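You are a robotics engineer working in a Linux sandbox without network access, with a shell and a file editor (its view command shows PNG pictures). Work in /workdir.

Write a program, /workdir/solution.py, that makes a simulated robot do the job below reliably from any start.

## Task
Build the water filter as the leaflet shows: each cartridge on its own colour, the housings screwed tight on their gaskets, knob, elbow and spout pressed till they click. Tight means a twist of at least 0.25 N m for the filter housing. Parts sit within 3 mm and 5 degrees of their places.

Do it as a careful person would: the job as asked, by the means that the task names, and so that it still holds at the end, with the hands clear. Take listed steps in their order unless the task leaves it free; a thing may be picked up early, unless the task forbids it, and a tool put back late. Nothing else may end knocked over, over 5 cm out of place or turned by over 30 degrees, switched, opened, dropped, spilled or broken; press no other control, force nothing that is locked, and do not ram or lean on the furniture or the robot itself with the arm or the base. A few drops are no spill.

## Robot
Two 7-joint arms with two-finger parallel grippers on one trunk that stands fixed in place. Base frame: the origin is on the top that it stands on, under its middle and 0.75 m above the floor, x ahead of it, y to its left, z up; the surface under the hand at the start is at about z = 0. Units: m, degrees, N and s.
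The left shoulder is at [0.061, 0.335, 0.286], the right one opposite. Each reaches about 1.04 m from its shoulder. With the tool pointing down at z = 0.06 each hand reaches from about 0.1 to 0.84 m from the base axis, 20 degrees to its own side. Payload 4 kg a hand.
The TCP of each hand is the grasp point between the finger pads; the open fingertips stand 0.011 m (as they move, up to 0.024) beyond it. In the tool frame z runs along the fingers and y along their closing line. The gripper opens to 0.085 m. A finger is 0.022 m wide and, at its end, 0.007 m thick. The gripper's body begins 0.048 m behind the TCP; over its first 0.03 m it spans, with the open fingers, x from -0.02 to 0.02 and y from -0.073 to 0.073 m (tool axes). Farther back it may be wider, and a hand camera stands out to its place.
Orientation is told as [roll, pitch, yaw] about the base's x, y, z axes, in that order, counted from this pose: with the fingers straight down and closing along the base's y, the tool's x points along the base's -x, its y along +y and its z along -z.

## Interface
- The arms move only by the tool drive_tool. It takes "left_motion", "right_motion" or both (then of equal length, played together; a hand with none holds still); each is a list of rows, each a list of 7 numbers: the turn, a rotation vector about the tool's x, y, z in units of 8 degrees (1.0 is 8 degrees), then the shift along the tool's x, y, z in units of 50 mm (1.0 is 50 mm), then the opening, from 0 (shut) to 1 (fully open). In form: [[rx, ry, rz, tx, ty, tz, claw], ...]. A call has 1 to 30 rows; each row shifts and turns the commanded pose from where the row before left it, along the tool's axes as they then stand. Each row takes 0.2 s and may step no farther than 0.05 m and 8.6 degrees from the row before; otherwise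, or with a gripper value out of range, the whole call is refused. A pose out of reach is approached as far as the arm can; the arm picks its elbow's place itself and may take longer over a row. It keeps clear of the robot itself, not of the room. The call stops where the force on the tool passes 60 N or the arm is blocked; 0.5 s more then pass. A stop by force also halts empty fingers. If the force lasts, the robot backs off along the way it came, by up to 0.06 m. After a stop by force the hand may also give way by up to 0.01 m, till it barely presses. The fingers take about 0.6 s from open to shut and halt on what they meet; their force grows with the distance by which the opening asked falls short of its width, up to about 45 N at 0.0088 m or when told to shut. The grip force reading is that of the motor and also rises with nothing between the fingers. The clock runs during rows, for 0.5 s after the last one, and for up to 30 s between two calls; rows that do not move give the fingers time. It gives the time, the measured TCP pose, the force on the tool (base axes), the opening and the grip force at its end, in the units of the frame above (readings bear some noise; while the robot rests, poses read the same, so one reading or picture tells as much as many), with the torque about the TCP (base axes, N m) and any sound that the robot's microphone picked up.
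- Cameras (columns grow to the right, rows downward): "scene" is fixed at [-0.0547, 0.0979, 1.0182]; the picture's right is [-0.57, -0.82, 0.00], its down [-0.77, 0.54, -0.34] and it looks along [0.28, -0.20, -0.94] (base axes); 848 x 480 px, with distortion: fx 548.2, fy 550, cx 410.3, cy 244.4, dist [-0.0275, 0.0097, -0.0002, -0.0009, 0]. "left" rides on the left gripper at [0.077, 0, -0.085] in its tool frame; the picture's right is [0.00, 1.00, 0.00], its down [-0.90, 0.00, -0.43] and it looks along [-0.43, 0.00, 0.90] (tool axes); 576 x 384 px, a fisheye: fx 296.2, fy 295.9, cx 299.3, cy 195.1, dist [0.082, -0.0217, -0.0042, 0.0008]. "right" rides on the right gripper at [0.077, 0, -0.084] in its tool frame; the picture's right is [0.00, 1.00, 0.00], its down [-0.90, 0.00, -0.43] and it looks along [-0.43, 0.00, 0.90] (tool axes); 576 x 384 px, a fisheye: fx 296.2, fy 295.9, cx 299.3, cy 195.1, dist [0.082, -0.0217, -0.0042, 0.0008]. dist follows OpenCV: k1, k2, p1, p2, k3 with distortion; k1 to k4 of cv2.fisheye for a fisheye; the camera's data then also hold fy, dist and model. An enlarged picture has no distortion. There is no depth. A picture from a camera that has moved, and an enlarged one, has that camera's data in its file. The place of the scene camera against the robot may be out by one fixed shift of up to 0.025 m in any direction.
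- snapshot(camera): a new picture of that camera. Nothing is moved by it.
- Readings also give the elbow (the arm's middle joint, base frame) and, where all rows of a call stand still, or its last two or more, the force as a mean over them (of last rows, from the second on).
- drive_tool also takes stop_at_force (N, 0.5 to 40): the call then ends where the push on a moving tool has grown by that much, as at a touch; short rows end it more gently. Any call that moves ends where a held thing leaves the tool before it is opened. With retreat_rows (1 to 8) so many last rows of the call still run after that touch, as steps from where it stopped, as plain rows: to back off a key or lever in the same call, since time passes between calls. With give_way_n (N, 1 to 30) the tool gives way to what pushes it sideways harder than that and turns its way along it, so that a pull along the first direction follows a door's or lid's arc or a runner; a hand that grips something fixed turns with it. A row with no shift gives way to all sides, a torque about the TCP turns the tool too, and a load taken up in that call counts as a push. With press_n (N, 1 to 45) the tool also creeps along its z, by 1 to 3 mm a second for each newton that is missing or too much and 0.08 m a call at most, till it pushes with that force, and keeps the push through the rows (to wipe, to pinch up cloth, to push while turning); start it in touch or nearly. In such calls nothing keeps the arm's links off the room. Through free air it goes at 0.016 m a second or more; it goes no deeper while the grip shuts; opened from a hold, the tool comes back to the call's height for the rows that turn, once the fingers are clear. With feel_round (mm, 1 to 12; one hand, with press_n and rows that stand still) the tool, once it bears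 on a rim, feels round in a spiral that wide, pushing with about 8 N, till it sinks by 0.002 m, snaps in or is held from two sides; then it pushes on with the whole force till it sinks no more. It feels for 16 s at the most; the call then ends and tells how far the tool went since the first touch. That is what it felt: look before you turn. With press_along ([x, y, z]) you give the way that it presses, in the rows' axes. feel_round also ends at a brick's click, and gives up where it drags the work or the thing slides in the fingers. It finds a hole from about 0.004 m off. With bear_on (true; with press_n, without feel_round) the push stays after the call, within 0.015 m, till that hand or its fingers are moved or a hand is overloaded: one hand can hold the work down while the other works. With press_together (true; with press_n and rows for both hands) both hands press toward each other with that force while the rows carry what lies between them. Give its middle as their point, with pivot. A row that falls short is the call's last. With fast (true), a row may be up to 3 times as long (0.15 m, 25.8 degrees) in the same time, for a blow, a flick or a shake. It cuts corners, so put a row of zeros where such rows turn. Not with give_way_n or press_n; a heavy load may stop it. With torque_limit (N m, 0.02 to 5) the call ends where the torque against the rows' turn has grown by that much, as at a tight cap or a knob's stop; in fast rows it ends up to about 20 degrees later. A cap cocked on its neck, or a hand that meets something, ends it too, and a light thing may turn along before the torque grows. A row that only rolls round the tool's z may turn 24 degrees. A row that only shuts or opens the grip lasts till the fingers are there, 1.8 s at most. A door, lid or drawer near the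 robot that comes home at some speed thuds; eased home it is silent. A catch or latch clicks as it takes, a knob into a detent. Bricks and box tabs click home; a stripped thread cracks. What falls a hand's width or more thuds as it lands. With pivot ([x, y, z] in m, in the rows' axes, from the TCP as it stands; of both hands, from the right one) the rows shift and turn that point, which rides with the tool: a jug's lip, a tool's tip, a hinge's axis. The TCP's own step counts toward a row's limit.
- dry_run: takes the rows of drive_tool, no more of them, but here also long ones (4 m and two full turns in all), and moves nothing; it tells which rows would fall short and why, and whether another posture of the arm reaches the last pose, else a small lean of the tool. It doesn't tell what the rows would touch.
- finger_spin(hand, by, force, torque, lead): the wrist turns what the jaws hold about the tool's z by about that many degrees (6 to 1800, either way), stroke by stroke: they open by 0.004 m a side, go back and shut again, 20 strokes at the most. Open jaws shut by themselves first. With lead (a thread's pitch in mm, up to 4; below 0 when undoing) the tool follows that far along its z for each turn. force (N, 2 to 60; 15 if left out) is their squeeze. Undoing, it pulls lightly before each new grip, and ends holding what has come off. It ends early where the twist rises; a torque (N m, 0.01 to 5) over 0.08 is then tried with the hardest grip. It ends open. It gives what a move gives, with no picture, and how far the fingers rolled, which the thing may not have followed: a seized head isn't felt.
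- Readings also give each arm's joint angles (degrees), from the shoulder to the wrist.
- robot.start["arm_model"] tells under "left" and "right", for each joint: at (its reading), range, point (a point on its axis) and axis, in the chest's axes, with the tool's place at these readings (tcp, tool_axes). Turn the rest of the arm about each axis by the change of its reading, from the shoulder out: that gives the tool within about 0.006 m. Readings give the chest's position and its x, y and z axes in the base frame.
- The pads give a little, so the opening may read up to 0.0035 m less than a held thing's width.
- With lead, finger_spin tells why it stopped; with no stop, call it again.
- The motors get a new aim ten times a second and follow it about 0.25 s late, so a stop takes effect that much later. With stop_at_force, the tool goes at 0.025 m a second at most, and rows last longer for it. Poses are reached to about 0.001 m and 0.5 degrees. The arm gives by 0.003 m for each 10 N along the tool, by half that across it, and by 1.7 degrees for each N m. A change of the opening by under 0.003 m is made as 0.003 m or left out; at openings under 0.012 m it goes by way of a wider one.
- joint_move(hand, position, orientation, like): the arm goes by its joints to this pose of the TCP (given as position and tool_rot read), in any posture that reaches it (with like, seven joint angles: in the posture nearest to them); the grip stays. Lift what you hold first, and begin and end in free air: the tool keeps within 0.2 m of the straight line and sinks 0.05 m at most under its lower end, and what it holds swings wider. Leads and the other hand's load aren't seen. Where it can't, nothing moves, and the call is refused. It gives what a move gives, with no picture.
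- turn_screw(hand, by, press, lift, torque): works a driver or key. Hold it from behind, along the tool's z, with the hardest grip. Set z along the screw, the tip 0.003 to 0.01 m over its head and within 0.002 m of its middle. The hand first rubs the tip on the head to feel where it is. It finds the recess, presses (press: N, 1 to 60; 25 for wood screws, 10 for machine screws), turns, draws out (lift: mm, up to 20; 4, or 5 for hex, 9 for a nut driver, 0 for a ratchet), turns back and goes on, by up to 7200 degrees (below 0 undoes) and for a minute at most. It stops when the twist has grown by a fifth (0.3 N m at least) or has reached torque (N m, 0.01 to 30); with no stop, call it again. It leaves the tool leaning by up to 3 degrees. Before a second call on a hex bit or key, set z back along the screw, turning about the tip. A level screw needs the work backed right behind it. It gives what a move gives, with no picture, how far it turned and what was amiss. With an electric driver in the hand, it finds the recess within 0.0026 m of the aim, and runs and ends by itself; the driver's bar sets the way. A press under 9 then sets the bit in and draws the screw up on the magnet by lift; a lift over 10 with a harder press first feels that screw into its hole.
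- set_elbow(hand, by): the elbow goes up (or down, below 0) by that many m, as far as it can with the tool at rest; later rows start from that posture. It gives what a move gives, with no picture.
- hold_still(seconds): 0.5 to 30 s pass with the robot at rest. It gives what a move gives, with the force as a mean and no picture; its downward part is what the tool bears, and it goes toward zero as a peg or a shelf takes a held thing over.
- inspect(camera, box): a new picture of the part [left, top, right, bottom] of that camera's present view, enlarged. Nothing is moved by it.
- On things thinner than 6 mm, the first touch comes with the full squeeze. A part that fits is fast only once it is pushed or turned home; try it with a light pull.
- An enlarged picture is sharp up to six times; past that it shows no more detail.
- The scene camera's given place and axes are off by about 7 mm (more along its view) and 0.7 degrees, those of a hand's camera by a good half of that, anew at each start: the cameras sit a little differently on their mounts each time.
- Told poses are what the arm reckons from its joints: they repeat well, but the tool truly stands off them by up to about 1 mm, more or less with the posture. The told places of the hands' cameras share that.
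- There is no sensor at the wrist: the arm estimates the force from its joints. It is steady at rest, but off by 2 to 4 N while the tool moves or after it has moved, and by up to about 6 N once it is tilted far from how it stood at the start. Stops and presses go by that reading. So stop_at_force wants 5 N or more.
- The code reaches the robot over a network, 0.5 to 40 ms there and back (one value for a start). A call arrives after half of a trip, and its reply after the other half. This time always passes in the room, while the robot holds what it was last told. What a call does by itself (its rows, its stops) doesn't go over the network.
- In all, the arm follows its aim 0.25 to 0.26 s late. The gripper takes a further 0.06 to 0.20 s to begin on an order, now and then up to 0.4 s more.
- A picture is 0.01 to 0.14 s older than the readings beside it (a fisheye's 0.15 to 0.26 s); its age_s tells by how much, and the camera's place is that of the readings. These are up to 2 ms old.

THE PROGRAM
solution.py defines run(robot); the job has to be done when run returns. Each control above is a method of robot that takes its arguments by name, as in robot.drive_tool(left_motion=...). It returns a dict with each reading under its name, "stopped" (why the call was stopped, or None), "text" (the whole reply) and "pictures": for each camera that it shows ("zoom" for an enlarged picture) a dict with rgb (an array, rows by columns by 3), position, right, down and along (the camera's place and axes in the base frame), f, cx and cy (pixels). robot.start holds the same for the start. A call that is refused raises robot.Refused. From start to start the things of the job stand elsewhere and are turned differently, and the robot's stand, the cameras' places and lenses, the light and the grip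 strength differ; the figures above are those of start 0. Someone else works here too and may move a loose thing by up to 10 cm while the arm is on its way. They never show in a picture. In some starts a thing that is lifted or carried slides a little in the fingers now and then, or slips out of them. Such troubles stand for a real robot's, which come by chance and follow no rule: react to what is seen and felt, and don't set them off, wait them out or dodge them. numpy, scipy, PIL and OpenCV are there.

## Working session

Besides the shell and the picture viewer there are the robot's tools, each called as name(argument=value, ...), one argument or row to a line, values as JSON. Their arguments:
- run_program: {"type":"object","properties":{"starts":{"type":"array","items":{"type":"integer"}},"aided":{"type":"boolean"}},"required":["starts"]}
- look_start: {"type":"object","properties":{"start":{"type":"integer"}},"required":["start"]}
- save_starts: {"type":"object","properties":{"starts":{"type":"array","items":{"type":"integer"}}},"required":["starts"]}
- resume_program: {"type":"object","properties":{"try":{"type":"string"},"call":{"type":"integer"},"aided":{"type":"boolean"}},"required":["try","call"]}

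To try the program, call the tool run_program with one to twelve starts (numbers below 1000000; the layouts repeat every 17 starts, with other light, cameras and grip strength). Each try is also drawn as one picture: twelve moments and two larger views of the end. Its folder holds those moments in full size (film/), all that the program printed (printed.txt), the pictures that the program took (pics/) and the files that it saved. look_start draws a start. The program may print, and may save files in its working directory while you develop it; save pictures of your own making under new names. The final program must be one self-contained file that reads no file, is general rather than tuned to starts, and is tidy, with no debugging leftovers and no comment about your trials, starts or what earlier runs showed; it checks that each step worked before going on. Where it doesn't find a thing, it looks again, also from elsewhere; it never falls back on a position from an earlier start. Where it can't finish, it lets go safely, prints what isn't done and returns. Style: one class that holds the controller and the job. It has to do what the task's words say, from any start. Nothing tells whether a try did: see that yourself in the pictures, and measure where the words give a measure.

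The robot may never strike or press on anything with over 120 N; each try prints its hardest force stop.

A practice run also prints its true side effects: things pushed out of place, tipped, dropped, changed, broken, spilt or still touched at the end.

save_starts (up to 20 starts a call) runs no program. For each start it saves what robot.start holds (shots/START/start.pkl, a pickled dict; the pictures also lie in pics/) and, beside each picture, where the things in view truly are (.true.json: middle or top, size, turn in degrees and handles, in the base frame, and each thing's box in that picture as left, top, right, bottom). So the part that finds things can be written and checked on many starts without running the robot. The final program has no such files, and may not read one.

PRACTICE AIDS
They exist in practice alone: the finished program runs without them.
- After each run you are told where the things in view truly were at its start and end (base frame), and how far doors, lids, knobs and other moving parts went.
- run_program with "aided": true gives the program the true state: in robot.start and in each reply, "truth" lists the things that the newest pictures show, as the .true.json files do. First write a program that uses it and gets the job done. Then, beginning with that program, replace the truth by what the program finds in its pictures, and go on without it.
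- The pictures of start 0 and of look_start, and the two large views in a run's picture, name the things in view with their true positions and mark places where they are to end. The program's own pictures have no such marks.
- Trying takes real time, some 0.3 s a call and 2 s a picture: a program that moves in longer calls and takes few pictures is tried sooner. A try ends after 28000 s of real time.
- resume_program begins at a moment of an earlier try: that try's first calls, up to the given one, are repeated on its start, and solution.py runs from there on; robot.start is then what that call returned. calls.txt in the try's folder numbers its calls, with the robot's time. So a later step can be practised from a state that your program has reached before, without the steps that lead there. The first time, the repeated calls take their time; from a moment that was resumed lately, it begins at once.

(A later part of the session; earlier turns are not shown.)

```bash
cd /workdir; ls; wc -l src/*.py; sed -n 1,440p src/e_job.py
```

```text
all.txt
bak
dev
lst.py
pics
runs
shots
solution.py
src
start0
  198 src/a_geom.py
  277 src/b_wire.py
  243 src/c_parts.py
   32 src/d_space.py
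  880 src/e_job.py
 1630 total


STEPS = [(ELBOW, INLET), (KNOB, STEM), *((kind, neck) for kind in (GASKET, CARTRIDGE) for neck in NECKS),
         *((HOUSING, NECKS[index]) for index in (1, 0, 2)), (SPOUT, OUTLET)]
MAX_GOES = 3  # after so many from one pick, the part is taken afresh


class FilterBuilder:
    """The controller and the job. A step that goes wrong raises RuntimeError and is tried afresh."""

    def __init__(self, robot):
        self.robot, self.state = robot, dict(robot.start)
        chest = frame(self.state["chest position"], np.array(self.state["chest axes"]).T)
        self.arms = {hand: arm_layout(self.state["arm_model"][hand], chest) for hand in HANDS}
        self.lenses = {hand: self.state["pictures"][hand] for hand in HANDS}
        self.mounts = {hand: inv(self.tool(hand)) @ camera_pose(self.lenses[hand]) for hand in HANDS}
        self.openings = dict.fromkeys(HANDS, FULL_OPENING)
        self.things = [new_thing(COLUMN, shift(*arm.shoulder[:2])) for arm in self.arms.values()]
        self.ground = surroundings(0.38, -0.15)
        self.base, self.load, self.neck_colours = None, None, None
        self.steps, self.lost, self.failed_poses = list(STEPS), [], []
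        self.troubles = RuntimeError, robot.Refused
        self.sounds = ""

    # ------------------------------------------------------------ moving

    def call(self, control, **arguments):
        self.state.update(getattr(self.robot, control)(**arguments))
        self.sounds += "".join(line for line in self.state["text"].splitlines() if line.startswith("heard"))
        if self.load:
            thing = self.load
            thing.pose = self.tool(thing.hand) @ thing.grip
            if not self.holds(thing.hand, thing.width) or "left the tool" in self.state["text"]:
                self.forget(thing)
                self.release()
                raise RuntimeError("it slipped out of the fingers")

    def tool(self, hand):
        axes = Rotation.from_euler("xyz", self.state[hand + "_tool_rot"], degrees=True).as_matrix()
        return frame(self.state[hand + "_position"], axes) @ DOWN

    def rows(self, hand, rows, **options):
        """Plays rows of six numbers at the present opening, and tells why they were stopped, if they were."""
        motion = [[*map(float, row), self.openings[hand] / FULL_OPENING] for row in rows]
        self.call("drive_tool", **{hand + "_motion": motion}, **options)
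        return self.state["stopped"]

    def drive(self, hand, goal, step=0.025, **options):
        """Moves the tool on a straight line."""
        start = self.tool(hand)
        spin, way = rotation_between(start, goal), goal[:3, 3] - start[:3, 3]
        count = int(np.clip(np.ceil(max(norm(way) / step, norm(spin) / 6)), 1, 30))
        axes = (start @ turn(spin / count, np.arange(count)))[:, :3, :3]
        return self.rows(hand, [[*spin / count / 8, *way @ now / count / 0.05] for now in axes], **options)

    def settle(self, hand, goal, within=0.0007):
        """Goes to a pose that is near and free, and corrects what the arm falls short."""
        for _ in range(3):
            tool = self.tool(hand)
            if distance(tool, goal) < within and norm(rotation_between(tool, goal)) < 800 * within:
                return
            if self.drive(hand, goal):
                raise RuntimeError(self.state["stopped"])
        if distance(self.tool(hand), goal) > within + 0.002:
            self.failed_poses.append(goal)
            raise RuntimeError(f"the {hand} hand falls short")

    def lower(self, hand, goal):
        """Goes down between things, ready to stop at a touch."""
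        for _ in range(2):
            if not self.drive(hand, goal, step=0.005, stop_at_force=8):
                return
        if distance(self.tool(hand), goal) > 0.002:
            self.failed_poses.append(goal)
            raise RuntimeError(f"the {hand} hand met something")

    def rise(self, hand, height):
        self.drive(hand, shift(z=height) @ self.tool(hand), step=0.012)

    def set_fingers(self, hand, opening):
        if opening != self.openings[hand]:
            self.openings[hand] = opening
            self.rows(hand, np.zeros((3, 6)))

    def cross(self, hand, goal):
        """Goes up as far as needed, across by the joints, and down to the goal."""
        arm, start, relief = self.arms[hand], self.tool(hand), self.relief(self.load)
        cloud = hand_cloud(self.state[hand + "_gripper_width"])
        if self.load and self.load.hand == hand:
            cloud = np.vstack([cloud, body(self.load.kind, self.load.grip)[::11]])

        def free(route, heights, lenient):
            """Whether the route keeps above the heights; if lenient, whether it does so as well as its ends do."""
            points = apply(arm_forward(arm, np.linspace(route[:-1], route[1:], 60))[2], cloud)
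            low = (points[..., 2] < np.maximum(heights[cells(points)], TRAY_RIM + MARGINS[-1])).sum(-1)
            return low.max() <= lenient * max(low[0, 0], low[-1, -1])

        swivels = posture(arm, np.array([start, goal]))[1]
        levels, reaches = np.arange(0.06, 0.52, 0.02), (0, 0.45, 0.3)  # with a reach, the hand is tucked in half way
        ways = sorted(product(levels, reaches), key=lambda way: way[0] + 0.13 * bool(way[1]))
        choices = [(*way, heights, False) for heights in relief[:1:-1] for way in ways]
        choices += [(*way, heights, True) for heights in relief[-2:0:-1] for way in ways if way[0] > 0.27]
        self.failed_poses.append(goal)  # until it is reached
        for level, reach, *limits in choices:
            (first, last), room = arm_inverse(arm, raised(np.array([start, goal]), level), swivels)
            route = [first, tuck(arm, (first + last) / 2, reach, level), last] if reach else [first, last]
            if room[1] > -5 and (room[0] > -10 or level < start[2, 3]) and free(route, *limits):
                if distance(self.tool(hand), raised(start, level)) > 0.003 and self.drive(hand, raised(start, level)):
                    raise RuntimeError(self.state["stopped"])
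                route[0] = np.array(self.state[hand + "_joint angles"])
                if free(route, *limits):
                    break
        else:
            raise RuntimeError(f"there is no free way for the {hand} hand")
        for first, last in zip(route, route[1:]):
            self.swing(hand, first, last)
        self.settle(hand, goal, 0.005)
        self.failed_poses.pop()

    def swing(self, hand, first, last):
        """Goes from one posture to another; by halves, if the move is far, strays from its line or is refused."""
        poses = arm_forward(self.arms[hand], np.linspace(first, last, 30))[2]
        path, span = poses[:, :3, 3], abs(last - first).max()
        bow, sag = abs(path - np.linspace(path[0], path[-1], 30)).max(), path[[0, -1], 2].min() - path[:, 2].min()
        if bow < 0.12 and sag < 0.03 and span < 120:
            angles = Rotation.from_matrix((poses[-1] @ DOWN)[:3, :3]).as_euler("xyz", degrees=True)
            with suppress(self.robot.Refused):
                self.call("joint_move", hand=hand, position=path[-1].tolist(), orientation=angles.tolist(),
                          like=last.tolist())
                if self.state["stopped"]:
                    raise RuntimeError(self.state["stopped"])
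                return
            if span < 15:
                return self.settle(hand, poses[-1], 0.02)
        self.swing(hand, first, (first + last) / 2)
        self.swing(hand, (first + last) / 2, last)

    def park(self, hand):
        if distance(self.tool(hand), RESTS[hand]) > 0.02:
            self.cross(hand, RESTS[hand])

    def travel(self, hand, goal):
        self.park(HANDS[hand == "left"])
        self.cross(hand, goal)

    # ------------------------------------------------------------ planning

    def relief(self, handled=None, at=None):
        """Height maps of all but the handled thing, grown by each margin. A socket or holder at a pose is left out."""
        heights, holder = self.ground.copy(), at is not None and self.holder_at(at)
        for thing in self.things:
            if thing is not handled and thing is not holder:
                points = body(thing.kind, thing.pose)
                if at is not None and (thing is self.base or thing.seat is not None):
                    points = points[norm(points[:, :2] - at[:2, 3], axis=1) > 0.026]
                np.maximum.at(heights, cells(points), points[:, 2])
        discs = (cv2.getStructuringElement(cv2.MORPH_ELLIPSE, (2 * round(size / CELL) + 1,) * 2) for size in MARGINS)
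        return [cv2.dilate(heights, disc) + margin for disc, margin in zip(discs, MARGINS)]

    def holder_at(self, pose):
        holders = self.loose(*HOLDERS.values()) if lean(pose) < 9 else ()
        return next((holder for holder in holders if distance(holder.pose, pose) < 0.01), None)

    def strain(self, hand, tools, width, relief):
        """What it costs to come down on these tool poses; infinite if they are out of reach or blocked."""
        shape, tools = tools.shape[:-2], tools.reshape(-1, 4, 4)
        arm, other, tilt = self.arms[hand], HANDS[hand == "left"], 180 - lean(tools)
        line = np.linspace(*np.broadcast_arrays(arm.shoulder, [tools[:, :3, 3], apply(tools, -arm.links[2] * Z)]), 12)
        apart = np.min([norm((line[:, end] - place)[..., :2], axis=-1).min(0) - gap for end, place, gap in (
            (0, self.arms[other].shoulder, 0.15), (0, RESTS[other][:3, 3], 0.2), (1, MAST, 0.09))], axis=0)
        cost = np.maximum(1 - apart / 0.08, 0) + (tilt / 40) ** 2 + 4 * abs(tools[:, 2, 1])
        cost[(apart < 0) | (tilt > 80) | (abs(tools[:, 2, 1]) > 0.55)] = np.inf
        cost[np.isfinite(cost)] += posture(arm, tools[np.isfinite(cost)])[0]
        for failed in self.failed_poses:
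            alike = (tools[:, :3, :3] * failed[:3, :3]).sum((1, 2)) > 2.9
            cost += 3 * (alike & (norm(tools[:, :2, 3] - failed[:2, 3], axis=1) < 0.02))
        usable = np.isfinite(cost)
        points = apply(tools[usable], hand_cloud(width))
        under, lowest = cells(points), points[..., 2].min(-1)
        for heights, penalty in zip(relief, PENALTIES):
            cost[usable] += np.where((points[..., 2] < heights[under]).any(-1), penalty, 0)
        cost[usable] += np.where(lowest < -0.0015, np.inf, 150 * np.maximum(TRAY_RIM + 0.001 - lowest, 0))
        return cost.reshape(shape)

    def cheapest(self, costs):
        """The hand and the other indices of the least cost."""
        if np.isinf(np.min(costs)):
            raise RuntimeError("neither hand can get at it")
        hand, *indices = np.unravel_index(np.argmin(costs), np.shape(costs))
        return HANDS[hand], *indices

    def grasp_costs(self, thing, pose):
        """The strain of a thing's grasps at this pose, by hand, style and spin."""
        kind, relief = thing.kind, self.relief(thing, pose)
        costs = np.zeros((2, *kind.grasps.shape[:2])) + kind.drawbacks[:, None]
        for index, width in product(range(2), set(kind.widths)):
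            styles = kind.widths == width
            costs[index, styles] += self.strain(HANDS[index], pose @ kind.grasps[styles], width, relief)
        if kind is GASKET:  # one that hangs on something is taken by its high side
            heights = (pose @ kind.grasps @ shift(z=fingertip(0)))[..., 2, 3]
            costs += 800 * np.maximum(heights.max() - heights - 0.002, 0)
        return costs

    def plan(self, thing, goal, spots=()):
        """The cheapest grasp that takes a thing to the goal, if given, and by way of one of the spots, if given."""
        kind, take, heights = thing.kind, self.grasp_costs(thing, thing.pose), self.relief(thing)[2]
        put = None if goal is None else self.grasp_costs(thing, goal).min(-1, keepdims=True)
        ways = [(take + (np.inf if goal is None else put), None)]
        for rest in kind.rests[kind.propped:]:
            bother = 1 if lean(rest) == 0 else 2.5 if lean(thing.pose) > 45 else 9
            if min(costs.min() for costs, _ in ways) > 5 + bother:
                for pose in rest_poses(kind, [rest], np.reshape(spots, (-1, 3)), np.inf):
                    if heights[cells(body(kind, pose))].max() < 0:
                        there = self.grasp_costs(thing, pose).min(-1, keepdims=True)
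                        onward = 0 if goal is None else (there + put).min()
                        ways.append((take + there + onward + bother, pose))
        costs, stop = min(ways, key=lambda way: way[0].min())
        hand, style, spin = np.unravel_index(costs.argmin(), costs.shape)
        return Record(cost=costs.min(), thing=thing, stop=stop, hand=HANDS[hand], width=kind.widths[style],
                      grasp=kind.grasps[style, spin])

    def blockers(self, plan, goal, spots=()):
        """The neighbours that make a plan dear, the nearest first."""
        here, things, found = middle(plan.thing.kind, plan.thing.pose), self.things, []
        for other in sorted(self.loose(*PARTS), key=lambda other: norm(middle(other.kind, other.pose) - here))[1:]:
            if norm(middle(other.kind, other.pose) - here) < 0.13:
                self.things = [thing for thing in things if thing is not other]
                found += [other] * bool(self.plan(plan.thing, goal, spots).cost <= plan.cost - 5)
        self.things = things
        return found

    def choose(self, things, goal):
        """A plan for one of the things: straight to the goal, with a regrasp, or first moving a neighbour away."""
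        plan = min((self.plan(thing, goal) for thing in things), key=lambda plan: plan.cost)
        if plan.cost > 8 and (plan.cost > 15 or lean(plan.thing.pose) > 45 or self.blockers(plan, goal)):
            spots = self.bare_spots()
            plan = min((self.plan(thing, goal, spots) for thing in things), key=lambda plan: plan.cost)
            far = [spot for spot in spots if norm(spot - middle(plan.thing.kind, plan.thing.pose)) > 0.15]
            for other in self.blockers(plan, goal, spots) if plan.cost > 8 else ():
                clearing = self.plan(other, None, far)
                if clearing.cost < plan.cost + 2:
                    return clearing
        if np.isinf(plan.cost):
            raise RuntimeError("there is no way to bring it to its seat")
        return plan

    # ------------------------------------------------------------ looking

    def look(self, hand, centre, radius):
        """An enlarged picture of a ball round the centre, veiled by the hand's own fingers."""
        self.call("hold_still", seconds=0.5)
        tool, lens = self.tool(hand), self.lenses[hand]
        local = apply(inv(tool @ self.mounts[hand]), centre)
        angle = np.arccos(local[2] / norm(local))
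        at = (lens["cx"], lens["cy"]) + lens["f"] * (angle + lens["dist"][0] * angle ** 3) * local[:2] / norm(local[:2])
        size = int(np.clip(2.1 * lens["f"] * radius / norm(local), 96, 340))
        corner = np.clip(at - size / 2, 0, np.array(lens["rgb"].shape[1::-1]) - size).astype(int)
        picture = self.robot.inspect(camera=hand, box=[*corner.tolist(), *(corner + size).tolist()])["pictures"]["zoom"]
        view = make_view(picture, tool @ self.mounts[hand])
        view.tool = tool
        hide_behind(view, tool, gripper_pieces(self.state[hand + "_gripper_width"]))
        return view

    def veiled(self, view, subject=None):
        """The view, also veiled by all known things but its subject."""
        view = Record(**{**vars(view), "veil": view.veil.copy()})
        for thing in self.things:
            if thing is not subject:
                hide_behind(view, thing.pose, thing.kind.pieces)
        return view

    def overlook(self, hand, spot, bearing=0, away=0.44, subject=None):
        """A picture from over a spot, with the camera turned by a bearing if it can be; None if it can't get there."""
        aside = np.array([0, 25, -25, 50, -50, 90, -90])[:, None]
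        tools = turn(Z, heading(spot - self.arms[hand].shoulder) + 180 + bearing + aside) @ turn(
            Y, np.array([11, 0, 25, -12, 40])) @ DOWN
        tools[..., :3, 3] = spot - apply(tools, self.mounts[hand][:3, 3] + away * np.array([-0.29, 0, 0.957]))
        cost = self.strain(hand, tools, FULL_OPENING, self.relief(self.load)) + abs(aside) / 25 + np.arange(5) / 4
        ball = (middle(subject.kind, subject.pose), subject.kind.radius + 0.025) if subject else (spot, 0.48 * away)
        with suppress(*self.troubles):
            if cost.min() < PENALTIES[1]:
                self.travel(hand, tools.reshape(-1, 4, 4)[cost.argmin()])
                if not self.load:
                    self.set_fingers(hand, FULL_OPENING)
                return self.look(hand, *ball)
        return None

    def missing(self, kind):
        return kind.count - sum(thing.kind is kind for thing in self.things)

    def loose(self, *kinds):
        return [thing for kind in kinds for thing in self.things if thing.kind is kind and thing.seat is None]

    def bare_spots(self):
        """A few places where the pictures show nothing but table or tray."""
        spots, heights = [], self.relief()[-1]
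        for station in STATIONS:
            view = self.overlook(nearer_hand(station), station)
            if view:
                places = lattice((0.14, -0.62, 0), (0.5, 0.3, 0), 0.01)
                room = sample(bare_room(view), pixels(view, places)[None])[0] * view.camera[2, 3] / view.f
                for place in places[np.argsort(-room)[:np.sum(room > 0.06)]]:
                    if heights[cells(place)] < 0 and all(norm(place - spot) > 0.1 for spot in spots):
                        spots.append(place)
            if len(spots) > 3:
                break
        return spots

    def sightings(self, views, kind, rests):
        """Where the newest view seems to show a part, resting in one of these ways or in its socket; the best first."""
        places = lattice((-0.08, -0.85, TRAY_FLOOR), (0.64, 0.55, TRAY_FLOOR), kind.step)
        places = places[in_picture(views[-1], places) & (self.ground[cells(places)] < 0.06)]
        places[(abs(apply(inv(self.base.pose), places)[:, :2]) < (0.14, 0.065)).all(1), 2] = DECK
        places[:, 2] += self.base.pose[2, 3]
        shown = [self.veiled(view) for view in views]
        found = [entry for rest in rests for entry in search(shown, kind, rest_poses(kind, [rest], places, kind.step))
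                 if not clashes(kind, entry[1], self.things)]
        if self.lost and kind is self.steps[0][0]:
            found += search(shown, kind, self.base.pose @ self.steps[0][1] @ lifts(kind))[:1]
        return [pose for score, pose in sorted(found, key=lambda entry: -entry[0]) if score > kind.sure]

    def note(self, kind, pose, view):
        thing = new_thing(kind, pose)
        thing.colour = colour_at(view, apply(pose, np.outer(np.linspace(0.01, 0.06, 9), Z)))
        self.things.append(thing)
        return thing

    def detect(self, views):
        """Notes the parts that show in the newest view as they are laid out."""
        for kind in PARTS:
            for rest in kind.rests[:kind.usual]:
                for pose in self.sightings(views, kind, [rest]) if self.missing(kind) else ():
                    if self.missing(kind) and not clashes(kind, pose, self.loose(kind)):
                        self.note(kind, pose, views[-1])

    def recover(self, views, doubts):
        """Forgets the parts that are gone from their places in the newest view, and looks there for fallen ones.

        A place is passed over where a part was supposed, and not found, as many times as doubts.
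        """
        for thing in self.loose(*PARTS):
            shown = [self.veiled(views[-1], thing)]
            in_sight = match(shown, thing.kind.wires, thing.pose, 0, lambda view, points: 1)[0] > 0.9
            if in_sight and likeness(shown, thing.kind, thing.pose) < 0.12:
                self.forget(thing)
        for kind in filter(self.missing, PARTS):
            for pose in self.sightings(views, kind, kind.rests)[:5]:
                errors = sum(thing.kind is kind and distance(thing.pose, pose) < 0.012 for thing in self.lost)
                if self.missing(kind) and errors < doubts and not clashes(kind, pose, self.loose(kind)):
                    self.locate(self.note(kind, pose, views[-1]), views[-1])

    def locate(self, thing, view):
        """Measures a fallen thing from two sides, as it may lean on something."""
        kind, centre = thing.kind, middle(thing.kind, thing.pose)
        views = (self.overlook(nearer_hand(centre), centre + aside * Y, 0, 0.27, thing) for aside in (0.07, -0.07))
        views = [self.veiled(near, thing) for near in views if near] or [self.veiled(view, thing)]
        ray = view.camera[:3, 3] - centre
        nearer = shift(*np.outer(np.arange(-0.008, 0.025, 0.002), ray / ray[2]).T) @ thing.pose
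        score, pose = best_fit(views, outline(kind, thing.pose), [(thing.pose, (0.003, 0.003, 0.003, 2, 2, 5)),
                                                                  (nearer, (0.004, 0.004, 0.003, 25, 25, 10))])
        if score and likeness(views, kind, pose) > 0.8 * kind.sure:
            thing.pose = pose
        else:
            self.forget(thing)

    def survey(self):
        """Looks for all missing parts, beginning where the last one was lost."""
        stations = STATIONS
        if self.lost:
            near = middle(self.lost[-1].kind, self.lost[-1].pose) * (1, 1, 0)
            stations = [near, *STATIONS[np.argsort(norm(STATIONS - near, axis=1))]]
        for doubts, bearing in enumerate((0, 70, -70), 2):
            views = []
            for spot in stations:
                view = any(map(self.missing, PARTS)) and self.overlook(nearer_hand(spot), spot, bearing)
                if view:
                    views.append(view)
                    if self.lost or bearing:
                        self.recover(views, doubts)
                    else:
                        self.detect(views)
        if any(map(self.missing, PARTS)):
            raise RuntimeError("not found: " + ", ".join(kind.name for kind in PARTS if self.missing(kind)))

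    def find_base(self, hand=None):
        """Looks for the base, with whatever is on it, and returns the view that shows it, if there is one."""
        near = self.base.pose[:3, 3] * (1, 1, 0) if self.base else STATIONS[4]
        hand = hand or (HANDS[self.load.hand == "left"] if self.load else nearer_hand(near))
        kind = self.base.kind if self.base else BASE
        fitted = [placed(thing.seat, thing.kind.wires) for thing in self.things if thing.seat is not None]
        kind = Record(**{**vars(kind), "wires": np.vstack([kind.wires, *fitted])})
        for spot in near + [(0, 0, 0), (0, -0.12, 0), (0, 0.14, 0), (0.08, 0, 0), (0, 0.3, 0)]:
            view = self.overlook(hand, spot)
            if view and self.base and self.follow(self.base, view, 0.02):
                return view
            places = spot + lattice((-0.16, -0.16, 0), (0.16, 0.16, 0), kind.step)
            poses = rest_poses(kind, kind.rests, places, kind.step)
            for score, pose in search([view], kind, poses)[:1] if view else ():
                if score > kind.sure:
                    if not self.base:
                        self.base = new_thing(BASE, pose)
                        self.things.append(self.base)
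                    self.move_base(pose)
                    return view
        return None

    def move_base(self, pose):
        self.base.pose = pose
        for thing in self.things:
            if thing.seat is not None:
                thing.pose = pose @ thing.seat

    def calibrate(self, hand):
        """Finds how the hand's camera really sits, from its own fingers and from views all round the base."""
        self.set_fingers(hand, FULL_OPENING)
        sights = [(self.look(hand, apply(self.tool(hand), pad[:, :3].mean(0)), 0.026), pad) for pad in FINGERS]
        for view, _ in sights:
            view.veil[3:-3, 3:-3] = 9
        tools = self.tool(hand) @ shift(*lattice([-0.012] * 3, [0.012] * 3, 0.001).T)
        seen = tools[sum(match([view], pad[::2], tools, 0.0012) for view, pad in sights).argmax()]
        self.mounts[hand] = mount = inv(seen) @ self.tool(hand) @ self.mounts[hand]
        views = [self.find_base(hand)]
        if not views[0]:
            raise RuntimeError("the base isn't found")
        self.ground = surroundings(body(BASE, self.base.pose)[:, 0].max() + 0.018, self.base.pose[1, 3])
        views += filter(None, (self.overlook(hand, middle(BASE, self.base.pose), way, 0.34) for way in (110, -110)))

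        def place(unknowns):
            to_camera, base = inv(moved(mount, unknowns[:6])), moved(self.base.pose, unknowns[6:12])
            return 2 * [to_camera] + [to_camera @ inv(shift(*error) @ view.tool) @ base
                                      for view, error in zip(views, unknowns[12:].reshape(-1, 3))]

        sigma = [*[0.003] * 3, *[0.008] * 3, 0.005, 0.005, 0.0007, 0.002, 0.002, 0.02, *[0.0003] * 3 * len(views)]
        spans = np.geomspace([0.001] * 2 + [0.008] * len(views), [0.0004] * 2 + [0.0007] * len(views), 11)
        unknowns = adjust(sights + [(view, BASE.wires) for view in views], place, sigma, spans)
        self.mounts[hand] = moved(mount, unknowns[:6])
        self.move_base(moved(self.base.pose, unknowns[6:12]))
        for view in views:
            view.camera = view.tool @ self.mounts[hand]
        if min((match([view], BASE.wires, self.base.pose, 0.002)[0] for view in views[1:]), default=0) < 0.3:
```

```bash
cd /workdir; sed -n 440,880p src/e_job.py
```

```text
        if min((match([view], BASE.wires, self.base.pose, 0.002)[0] for view in views[1:]), default=0) < 0.3:
            raise RuntimeError(f"the {hand} camera's views of the base don't agree")
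        self.neck_colours = [colour_at(views[-1], placed(self.base.pose @ neck, ring(0.031, 0.01))[:, :3])
                             for neck in NECKS]

    def follow(self, thing, view, reach=0.01, spin=10):
        """Measures a resting thing afresh, and tells whether it shows within reach of where it was."""
        kind, wires = thing.kind, outline(thing.kind, thing.pose)
        spin = 1 if kind.round and lean(thing.pose) < 30 else spin
        guesses = [(thing.pose, (0.001, 0.001, 0.0003, 0.1, 0.1, 0.5))] * (thing is self.base) + [
            (thing.pose, (reach, reach, *play(kind, thing.pose), spin))]
        wires = wires[in_picture(view, apply(thing.pose, wires[:, :3]))]
        score, pose = best_fit([self.veiled(view, thing)], wires, guesses)
        if score:
            thing.pose = pose
            self.move_base(self.base.pose)
        return score > 0

    def follow_load(self, view):
        """Measures how the held thing sits in the fingers; it may have slid or swung between them."""
        thing, view = self.load, self.veiled(view, self.load)
        view.camera, points = self.mounts[thing.hand], np.vstack(thing.kind.pieces)
        pinch = points[norm(apply(thing.grip, points) - (fingertip(thing.width) - 0.008) * Z, axis=1).argmin()]
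        sunk = shift(*np.outer(np.arange(-0.002, 0.021, 0.002), -view.tool[2, :3]).T) @ thing.grip
        if thing.kind is SPOUT and abs(thing.grip[1, 1]) > 0.5:  # with its gooseneck aside, it may also have rolled
            sunk = sunk[:, None] @ turn(Z, np.arange(-12, 13, 3))
        if thing.kind is GASKET:
            guesses = [(thing.grip, (0.001, 0.0005, 0.0002, 4, 1.5, 2)),
                       (thing.grip, (0.01, 0.0005, 0.0002, 18, 18, 2))]
        else:
            guesses = [(thing.grip, (0.0005, 0.0005, 0.0005, 0.5, 1, 0.5)), (sunk, (0.001, 0.0005, 0.002, 1, 18, 1)),
                       (sunk, (0.008, 0.0005, 0.004, 1, 18, 1))]
        score, grip = best_fit([view], outline(thing.kind), guesses, pinch)
        if score:
            thing.grip, thing.pose = grip, view.tool @ grip
        return score > 0

    def forget(self, thing):
        self.things = [other for other in self.things if other is not thing]
        self.lost.append(thing)

    def examine(self, thing, hand, seat):
        """Looks at the base and at a part that was let go over a seat: in its socket, or else somewhere near."""
        kind = thing.kind
        view = self.look(hand, middle(kind, thing.pose), 0.07 + 0.3 * kind.top)
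        self.follow(self.base, view, 0.018)
        homes = self.base.pose @ seat @ lifts(kind)
        if kind is GASKET:
            astray = homes[3:], (0.005, 0.005, 0.002, 26, 26, 4)
        else:
            poses = shift(z=-self.offset(thing, seat)[2, 3]) @ lifts(kind) @ thing.pose
            astray = poses[:, None] @ turn(Z, np.arange(-30, 31, 3) * (not kind.round)), (0.002, 0.002, 0.002, 3, 3, 4)
        guesses = (homes, (0.0005, 0.0005, 0.002, 2, 2, 4)), astray
        score, pose = best_fit([self.veiled(view, thing)], kind.wires, guesses)
        if not score:
            self.forget(thing)
            raise RuntimeError(f"the {kind.name} doesn't show on its seat")
        thing.pose = pose

    # ------------------------------------------------------------ handling

    def holds(self, hand, width):
        return -0.004 < self.state[hand + "_gripper_width"] - width < 0.003

    def straddle(self, thing, hand, grasp, width):
        """Brings the open fingers down round a thing, looking at it before and after."""
        kind, near = thing.kind, grasp @ shift(z=-thing.kind.standoff)
        top = body(kind, thing.pose)[:, 2].max()
        lift = shift(z=max(top + 0.015 - apply(thing.pose @ near, hand_cloud(width))[:, 2].min(), 0))

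        def check(*leeway):
            if not self.follow(thing, self.look(hand, middle(kind, thing.pose), kind.radius + 0.02), *leeway):
                self.forget(thing)
                raise RuntimeError(f"the {kind.name} isn't where it was")

        self.travel(hand, lift @ thing.pose @ near)
        self.set_fingers(hand, width + kind.room)
        check(0.012, 10)
        self.settle(hand, lift @ thing.pose @ near)
        if kind.standoff:
            self.lower(hand, thing.pose @ near)
        try:
            self.lower(hand, thing.pose @ grasp)
            check(0.004, 1)
            self.settle(hand, thing.pose @ grasp)
        except RuntimeError:
            self.back_off(hand, kind)
            raise

    def back_off(self, hand, kind):
        if kind.standoff:
            self.drive(hand, self.tool(hand) @ shift(z=-kind.standoff), step=0.007)

    def pick(self, plan):
        thing, hand, kind = plan.thing, plan.hand, plan.thing.kind
        self.straddle(thing, hand, plan.grasp, plan.width)
        if kind is GASKET:  # the fingertips go down to what it lies on
            self.drive(hand, shift(z=-0.002) @ self.tool(hand), step=0.001, stop_at_force=6)
        self.set_fingers(hand, kind.squeeze)
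        if not self.holds(hand, plan.width):
            self.failed_poses.append(self.tool(hand))
            self.set_fingers(hand, plan.width + kind.room)
            self.back_off(hand, kind)
            self.forget(thing)
            raise RuntimeError("the fingers missed it")
        grip = inv(self.tool(hand)) @ thing.pose
        off = apply(grip, plan.grasp[:3, 3])
        thing.grip = shift(y=-off[1], z=-off[2] - 0.0006 if kind is GASKET else 0) @ grip
        thing.hand, thing.width, thing.origin, self.load = hand, plan.width, thing.pose, thing
        thing.goes = 0 if plan.stop is None else MAX_GOES
        if kind.stem and lean(thing.pose) < 9 and thing.pose[2, 3] < 0.01:
            self.draw_out()
        else:
            self.lift(0.03)

    def lift(self, height):
        if self.drive(self.load.hand, shift(z=height) @ self.tool(self.load.hand), step=0.005, stop_at_force=20):
            self.release()
            raise RuntimeError("it doesn't come up")

    def draw_out(self):
        """Stands the held part up in its holder and lifts it out. If the stem jams, the holder comes along."""
        thing, hand = self.load, self.load.hand
        waist = shift(*apply(thing.pose, 0.008 * Z)) @ turn(Z, heading(thing.pose[:, 0]))
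        thing.origin = waist @ shift(z=-0.008)
        if not self.holder_at(thing.origin):
            self.things.append(new_thing(HOLDERS[thing.kind.name], thing.origin))
        for tilt in (0, 1.5, -1.5, 0.5):
            tool = waist @ turn(X, tilt) @ shift(z=-0.008) @ inv(thing.grip)
            self.lower(hand, tool)
            self.lift(0.045)
            if self.follow(self.holder_at(thing.origin), self.look(hand, waist[:3, 3], 0.04), 0.006):
                return

    def release(self):
        thing, self.load = self.load, None
        self.set_fingers(thing.hand, thing.width + thing.kind.room)
        self.back_off(thing.hand, thing.kind)

    def best_spin(self, goal):
        """How the held thing, if it is round, is best turned about its axis to be put at a pose."""
        thing = self.load
        spins = turn(Z, np.arange(0, 360, 5) if thing.kind.round else np.zeros(1))
        cost = self.strain(thing.hand, goal @ spins @ inv(thing.grip), thing.width, self.relief(thing, goal))
        if not np.isfinite(cost.min()):
            raise RuntimeError(f"the {thing.kind.name} can't be put there as it is held")
        return spins[cost.argmin()]

    def set_down(self, pose):
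        """Puts the held thing down on the table or a tray, or back into its holder."""
        thing, hand, holder = self.load, self.load.hand, self.holder_at(pose)
        self.travel(hand, shift(z=0.04) @ pose @ inv(thing.grip))
        view = self.look(hand, middle(thing.kind, thing.pose) - 0.015 * Z, thing.kind.radius + 0.035)
        self.follow_load(view)
        if holder and self.follow(holder, view):
            pose = frame(holder.pose[:3, 3], pose[:3, :3])
        self.settle(hand, shift(z=0.025) @ pose @ inv(thing.grip))
        self.drive(hand, shift(z=-0.002) @ pose @ inv(thing.grip), step=0.001, stop_at_force=6)
        if holder and thing.pose[2, 3] > pose[2, 3] + 0.008:
            self.feel(hand)
        if thing.pose[2, 3] > pose[2, 3] + 0.008:
            self.rise(hand, 0.02)
            raise RuntimeError(f"the {thing.kind.name} can't be put down there")
        self.release()
        if holder:
            thing.pose = pose @ thing.kind.rests[0]

    def feel(self, hand):
        """Feels round for the hole whose rim the held part stands on, and tells whether it sank."""
        down = -self.tool(hand)[2, :3]
        return "sank" in (self.rows(hand, np.zeros((2, 6)), press_n=10, feel_round=4, press_along=down.tolist()) or "")

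    def offset(self, thing, seat):
        """A thing's pose as seen from a seat."""
        return inv(self.base.pose @ seat) @ thing.pose

    def insert(self, seat):
        """Lines the held part up over its seat, lets it in and, if it snaps, presses it home."""
        thing, hand, kind = self.load, self.load.hand, self.load.kind
        spin = self.best_spin(self.base.pose @ seat @ shift(z=kind.mouth if kind is GASKET else kind.home))

        def tool_at(height):
            return self.base.pose @ seat @ shift(z=height) @ spin @ inv(thing.grip)

        self.travel(hand, tool_at(kind.hover))
        for height, radius in ((kind.hover, 0.11), (kind.mouth + 0.007, 0.07)):
            if height < kind.hover:
                self.lower(hand, tool_at(height))
            centre = apply(self.base.pose @ seat, (DECK + middle(kind, thing.pose)[2]) / 2 * Z)
            view = self.look(hand, centre, radius + 0.3 * kind.top)
            if not self.follow_load(view):
                raise RuntimeError(f"the {kind.name} doesn't show in the hand")
            due = not thing.goes and in_picture(view, apply(self.base.pose @ seat, DECK * Z))
            if not self.follow(self.base, view) and due:
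                raise RuntimeError("the base doesn't show where it was")
            self.settle(hand, tool_at(height))
        if kind is GASKET:
            self.hook(hand, self.base.pose @ seat @ shift(z=RIM), tool_at(RIM))
        else:
            self.let_in(seat, tool_at)
        self.release()
        self.rise(hand, 0.03 + kind.standoff)
        self.examine(thing, hand, seat)

    def let_in(self, seat, tool_at):
        """Lowers the held part into its socket, feeling for that if it stops on the rim."""
        thing, hand, kind = self.load, self.load.hand, self.load.kind
        bottom = THREAD_START if kind is HOUSING else kind.home

        def outside():
            return self.offset(thing, seat)[2, 3] > (kind.mouth + bottom) / 2

        self.sounds = ""
        self.drive(hand, tool_at(bottom - 0.001), step=0.001, stop_at_force=7)
        sank = outside() and self.feel(hand)
        if kind.snaps and (sank or not outside()):
            thing.fast = self.press(hand, tool_at(bottom - 0.004)[2, 3]) == "clicked"
        if outside() and not thing.fast and not (kind is HOUSING and sank):
            self.rise(hand, 0.025)
            raise RuntimeError(f"the {kind.name} doesn't go in")

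    def hook(self, hand, rim, level):
        """Dips the gasket's far side behind a neck's rim and draws it up to the neck, so that it can drop over it.

        At the tool pose level the gasket would lie right on the rim.
        """
        near = rim @ turn(Z, heading((inv(rim) @ level)[:3, 3])) @ shift(x=0.024)
        for along, height in ((-0.0012, 0.0035), (-0.0012, 0.0015), (0.001, 0.001), (0.001, -0.001)):
            self.drive(hand, near @ shift(x=along, z=height) @ turn(Y, -4.5) @ inv(near) @ level, step=0.002)

    def press(self, hand, floor):
        """Pushes straight down, harder and harder, takes the push off again, and tells what ended it."""
        def outcome():
            if "snap" in self.sounds or "click" in self.sounds:
                return "clicked"
            return "firm" if push() > 48 else "low" if self.tool(hand)[2, 3] < floor else None

        def push():
            return self.state[hand + "_contact_force"][2]

        for _ in range(25):
            if outcome() or self.drive(hand, shift(z=-0.0018) @ self.tool(hand), step=0.001):
                break
        ending = outcome()
        for _ in range(4):
            if push() > 7:
                self.rise(hand, push() / 3500)
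        return ending

    def push_home(self, thing, seat):
        """Presses on a part's peak with the shut fingertips. If it was home already, it stays down without a click."""
        kind = thing.kind
        tips = turn(Z, ROUND) @ turn(Y, np.array([[0], [-12], [12]])) @ DOWN @ shift(z=-fingertip(0))
        tips, relief = shift(y=kind.peak, z=kind.top) @ tips, self.relief(thing, thing.pose)
        hand, style, spin = self.cheapest([self.strain(hand, thing.pose @ tips, 0, relief) for hand in HANDS])
        tip = tips[style, spin]
        self.travel(hand, shift(z=0.02) @ thing.pose @ tip)
        self.set_fingers(hand, 0)
        self.examine(thing, hand, seat)
        self.settle(hand, shift(z=0.008) @ thing.pose @ tip)
        self.sounds = ""
        self.drive(hand, shift(z=-0.003) @ thing.pose @ tip, step=0.001, stop_at_force=7)
        ending = self.press(hand, self.tool(hand)[2, 3] - 0.01)
        thing.fast = ending == "clicked"
        self.rise(hand, 0.03)
        self.set_fingers(hand, 0.05)
        self.examine(thing, hand, seat)
        thing.fast |= ending == "firm" and self.in_place(thing, seat)

    def strip_down(self, thing, seat):
        """Pushes a gasket that is stuck on a neck down to the deck, with a fingertip on either side of the neck."""
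        opening = 0.051
        tips = turn(Z, ROUND) @ DOWN @ shift(z=-fingertip(opening))

        def tools_at(height):
            return shift(*0.004 * thing.pose[:2, 2]) @ self.base.pose @ seat @ shift(z=height) @ tips

        relief = self.relief(thing, self.base.pose @ seat)
        hand, spin = self.cheapest([self.strain(hand, tools_at(DECK + 0.013), opening, relief) + (hand != thing.hand)
                                    + 15 * abs(tools_at(0)[:, :3, 0] @ thing.pose[:3, 2]) for hand in HANDS])
        self.travel(hand, tools_at(RIM + 0.02)[spin])
        self.set_fingers(hand, opening)
        self.examine(thing, hand, seat)
        self.settle(hand, tools_at(RIM + 0.007)[spin])
        self.drive(hand, tools_at(DECK + 0.003)[spin], step=0.002, stop_at_force=10)
        self.rise(hand, 0.04)
        self.examine(thing, hand, seat)

    def screw(self, thing, seat, sense):
        """Turns a housing from above, stroke by stroke: down till it is tight, or (sense -1) a full turn back."""
        thing.pose = frame(thing.pose[:3, 3], self.base.pose[:3, :3])
        relief, width = self.relief(thing, thing.pose), HOUSING.widths[0]
        grips = grasps(width, [0.074], [0], ROUND)[0].poses
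        sweeps = thing.pose @ grips[:, None] @ turn(Z, sense * np.linspace(0, STROKE, 7))
        costs = [self.strain(hand, sweeps, width, relief) + (arm_inverse(self.arms[hand], sweeps)[0][..., 6] / 50) ** 2
                 + (hand != thing.hand) / 2 for hand in HANDS]  # far from its middle, the wrist rolls less truly
        hand, first = self.cheapest(np.max(costs, axis=2))
        self.straddle(thing, hand, grips[first], width)
        start, thing.fast = self.tool(hand), False
        for _ in range(16 if sense > 0 else 3):
            self.call("finger_spin", hand=hand, by=sense * STROKE, force=30, lead=sense * 1000 * PITCH,
                      torque=TIGHT if sense > 0 else 2 * TIGHT)
            if self.state["stopped"]:
                thing.fast = sense > 0 and "torque asked for" in self.state["stopped"]
                break
            height = max(self.tool(hand)[2, 3] - start[2, 3], HOUSING.home - THREAD_START - 0.001)
            self.drive(hand, shift(z=height) @ start)
        self.rows(hand, np.zeros((3, 6)))
        self.rise(hand, 0.03)
        self.examine(thing, hand, seat)

    # ------------------------------------------------------------ the job

    def entered(self, thing, seat):
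        """Whether a part is in its socket, if perhaps not all the way."""
        pose, kind = self.offset(thing, seat), thing.kind
        return thing.fast or (norm(pose[:2, 3]) < 0.005 and pose[2, 3] < kind.mouth - 0.001
                              and lean(pose) < (30 if kind is GASKET else 12))

    def in_place(self, thing, seat):
        pose = self.offset(thing, seat)
        return (norm(pose[:2, 3]) < (0.005 if thing.fast else 0.003) and abs(pose[2, 3] - thing.kind.home) < 0.003
                and lean(pose) < 4.5)

    def seated(self, thing, seat):
        if thing.kind.snaps:
            return thing.fast
        return self.in_place(thing, seat) and (thing.fast or thing.kind is not HOUSING)

    def stays(self, thing, seat):
        """Whether a part is to be brought home from where it is. A housing is never pulled off its thread."""
        hopeful = thing.kind is HOUSING or thing.kind is not CARTRIDGE and thing.goes < MAX_GOES
        return self.seated(thing, seat) or hopeful and self.entered(thing, seat)

    def candidates(self, kind, seat):
        """The loose parts that may go on a seat: for a cartridge, the one whose colour matches the neck's."""
        loose = self.loose(kind)
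        if kind is not CARTRIDGE:
            return [thing for thing in loose if norm(self.offset(thing, seat)[:2, 3]) < 0.04] or loose
        first = [neck is seat for neck in NECKS].index(True)
        return min(permutations(loose), key=lambda order: sum(
            norm(thing.colour - colour) for thing, colour in zip(order, self.neck_colours[first:])))[:1]

    def attempt(self, kind, seat, troubled):
        """One go at fitting a part, from whatever state the goes before left. Tells whether it is done."""
        if self.load and self.load.goes >= MAX_GOES:
            self.set_down(self.load.origin)
        if troubled and not self.find_base():
            raise RuntimeError("the base isn't found")
        if not self.load:
            self.survey()
        thing = self.load or next((thing for thing in self.candidates(kind, seat) if self.stays(thing, seat)), None)
        if not thing:
            goal = self.base.pose @ seat @ shift(z=kind.mouth if kind is GASKET else kind.home)
            plan = self.choose(self.candidates(kind, seat), goal)
            thing = plan.thing
            self.pick(plan)
            if plan.stop is not None:
                self.set_down(plan.stop @ self.best_spin(plan.stop))
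                return False
        if self.load:
            self.insert(seat)
        if self.entered(thing, seat) and not self.seated(thing, seat):
            self.bring_home(thing, seat)
        if not self.seated(thing, seat):
            raise RuntimeError(f"the {kind.name} doesn't sit right")
        self.attach(thing, seat)
        return True

    def bring_home(self, thing, seat):
        thing.goes += 1
        if thing.kind is HOUSING:
            if thing.fast and self.offset(thing, seat)[2, 3] > HOUSING.home + 0.003:  # it binds before it is down
                self.screw(thing, seat, -1)
            self.screw(thing, seat, 1)
        elif thing.kind is GASKET:
            self.strip_down(thing, seat)
        elif thing.kind.snaps:
            self.push_home(thing, seat)

    def attach(self, thing, seat):
        """Counts a fitted part to the base, whose own edges it now covers."""
        kind, wires, askew = thing.kind, self.base.kind.wires, heading(self.offset(thing, seat)[:, 0])
        if not kind.round and abs(askew) > 5:
            print(f"The {kind.name} is fast, but seems to point {abs(askew):.0f} degrees aside.")
        thing.seat = seat @ shift(z=kind.home)
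        self.move_base(self.base.pose)
        if kind is not GASKET:
            covered = norm(wires[:, :2] - seat[:2, 3], axis=1) < (0.026 if kind is HOUSING else 0.02)
            self.base.kind = Record(**{**vars(BASE), "wires": wires[~covered], "contrasts": [], "sure": 0.3})

    def install(self, kind, seat):
        troubled = False
        for _ in range(16):
            try:
                if self.attempt(kind, seat, troubled):
                    return
            except self.troubles as trouble:
                print(f"{kind.name}: {trouble}")
                troubled = True
                if self.load:
                    self.load.goes += 1
        raise RuntimeError(f"the {kind.name} couldn't be fitted")

    def prepare(self, hand):
        for _ in range(3):
            try:
                self.park(HANDS[hand == "left"])
                return self.calibrate(hand)
            except self.troubles as trouble:
                print(f"{hand} camera: {trouble}")
        raise RuntimeError(f"the {hand} camera couldn't be set up")

    def withdraw(self):
        """Puts back what is still held, or else puts it down where it is, and takes both hands clear."""
        with suppress(*self.troubles):
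            if self.load:
                self.set_down(self.load.origin)
        with suppress(*self.troubles):
            if self.load:
                down = shift(z=-body(self.load.kind, self.load.pose)[:, 2].min())
                self.drive(self.load.hand, down @ self.tool(self.load.hand), step=0.005, stop_at_force=8)
                self.release()
        for hand in HANDS:
            with suppress(*self.troubles):
                self.park(hand)

    def build(self):
        try:
            for hand in HANDS:
                self.prepare(hand)
            while self.steps:
                self.install(*self.steps[0])
                self.steps.pop(0)
        except RuntimeError as trouble:
            print(f"Stopped, as {trouble}. Not done:", ", ".join(kind.name for kind, _ in self.steps))
        self.withdraw()


def run(robot):
    FilterBuilder(robot).build()
```

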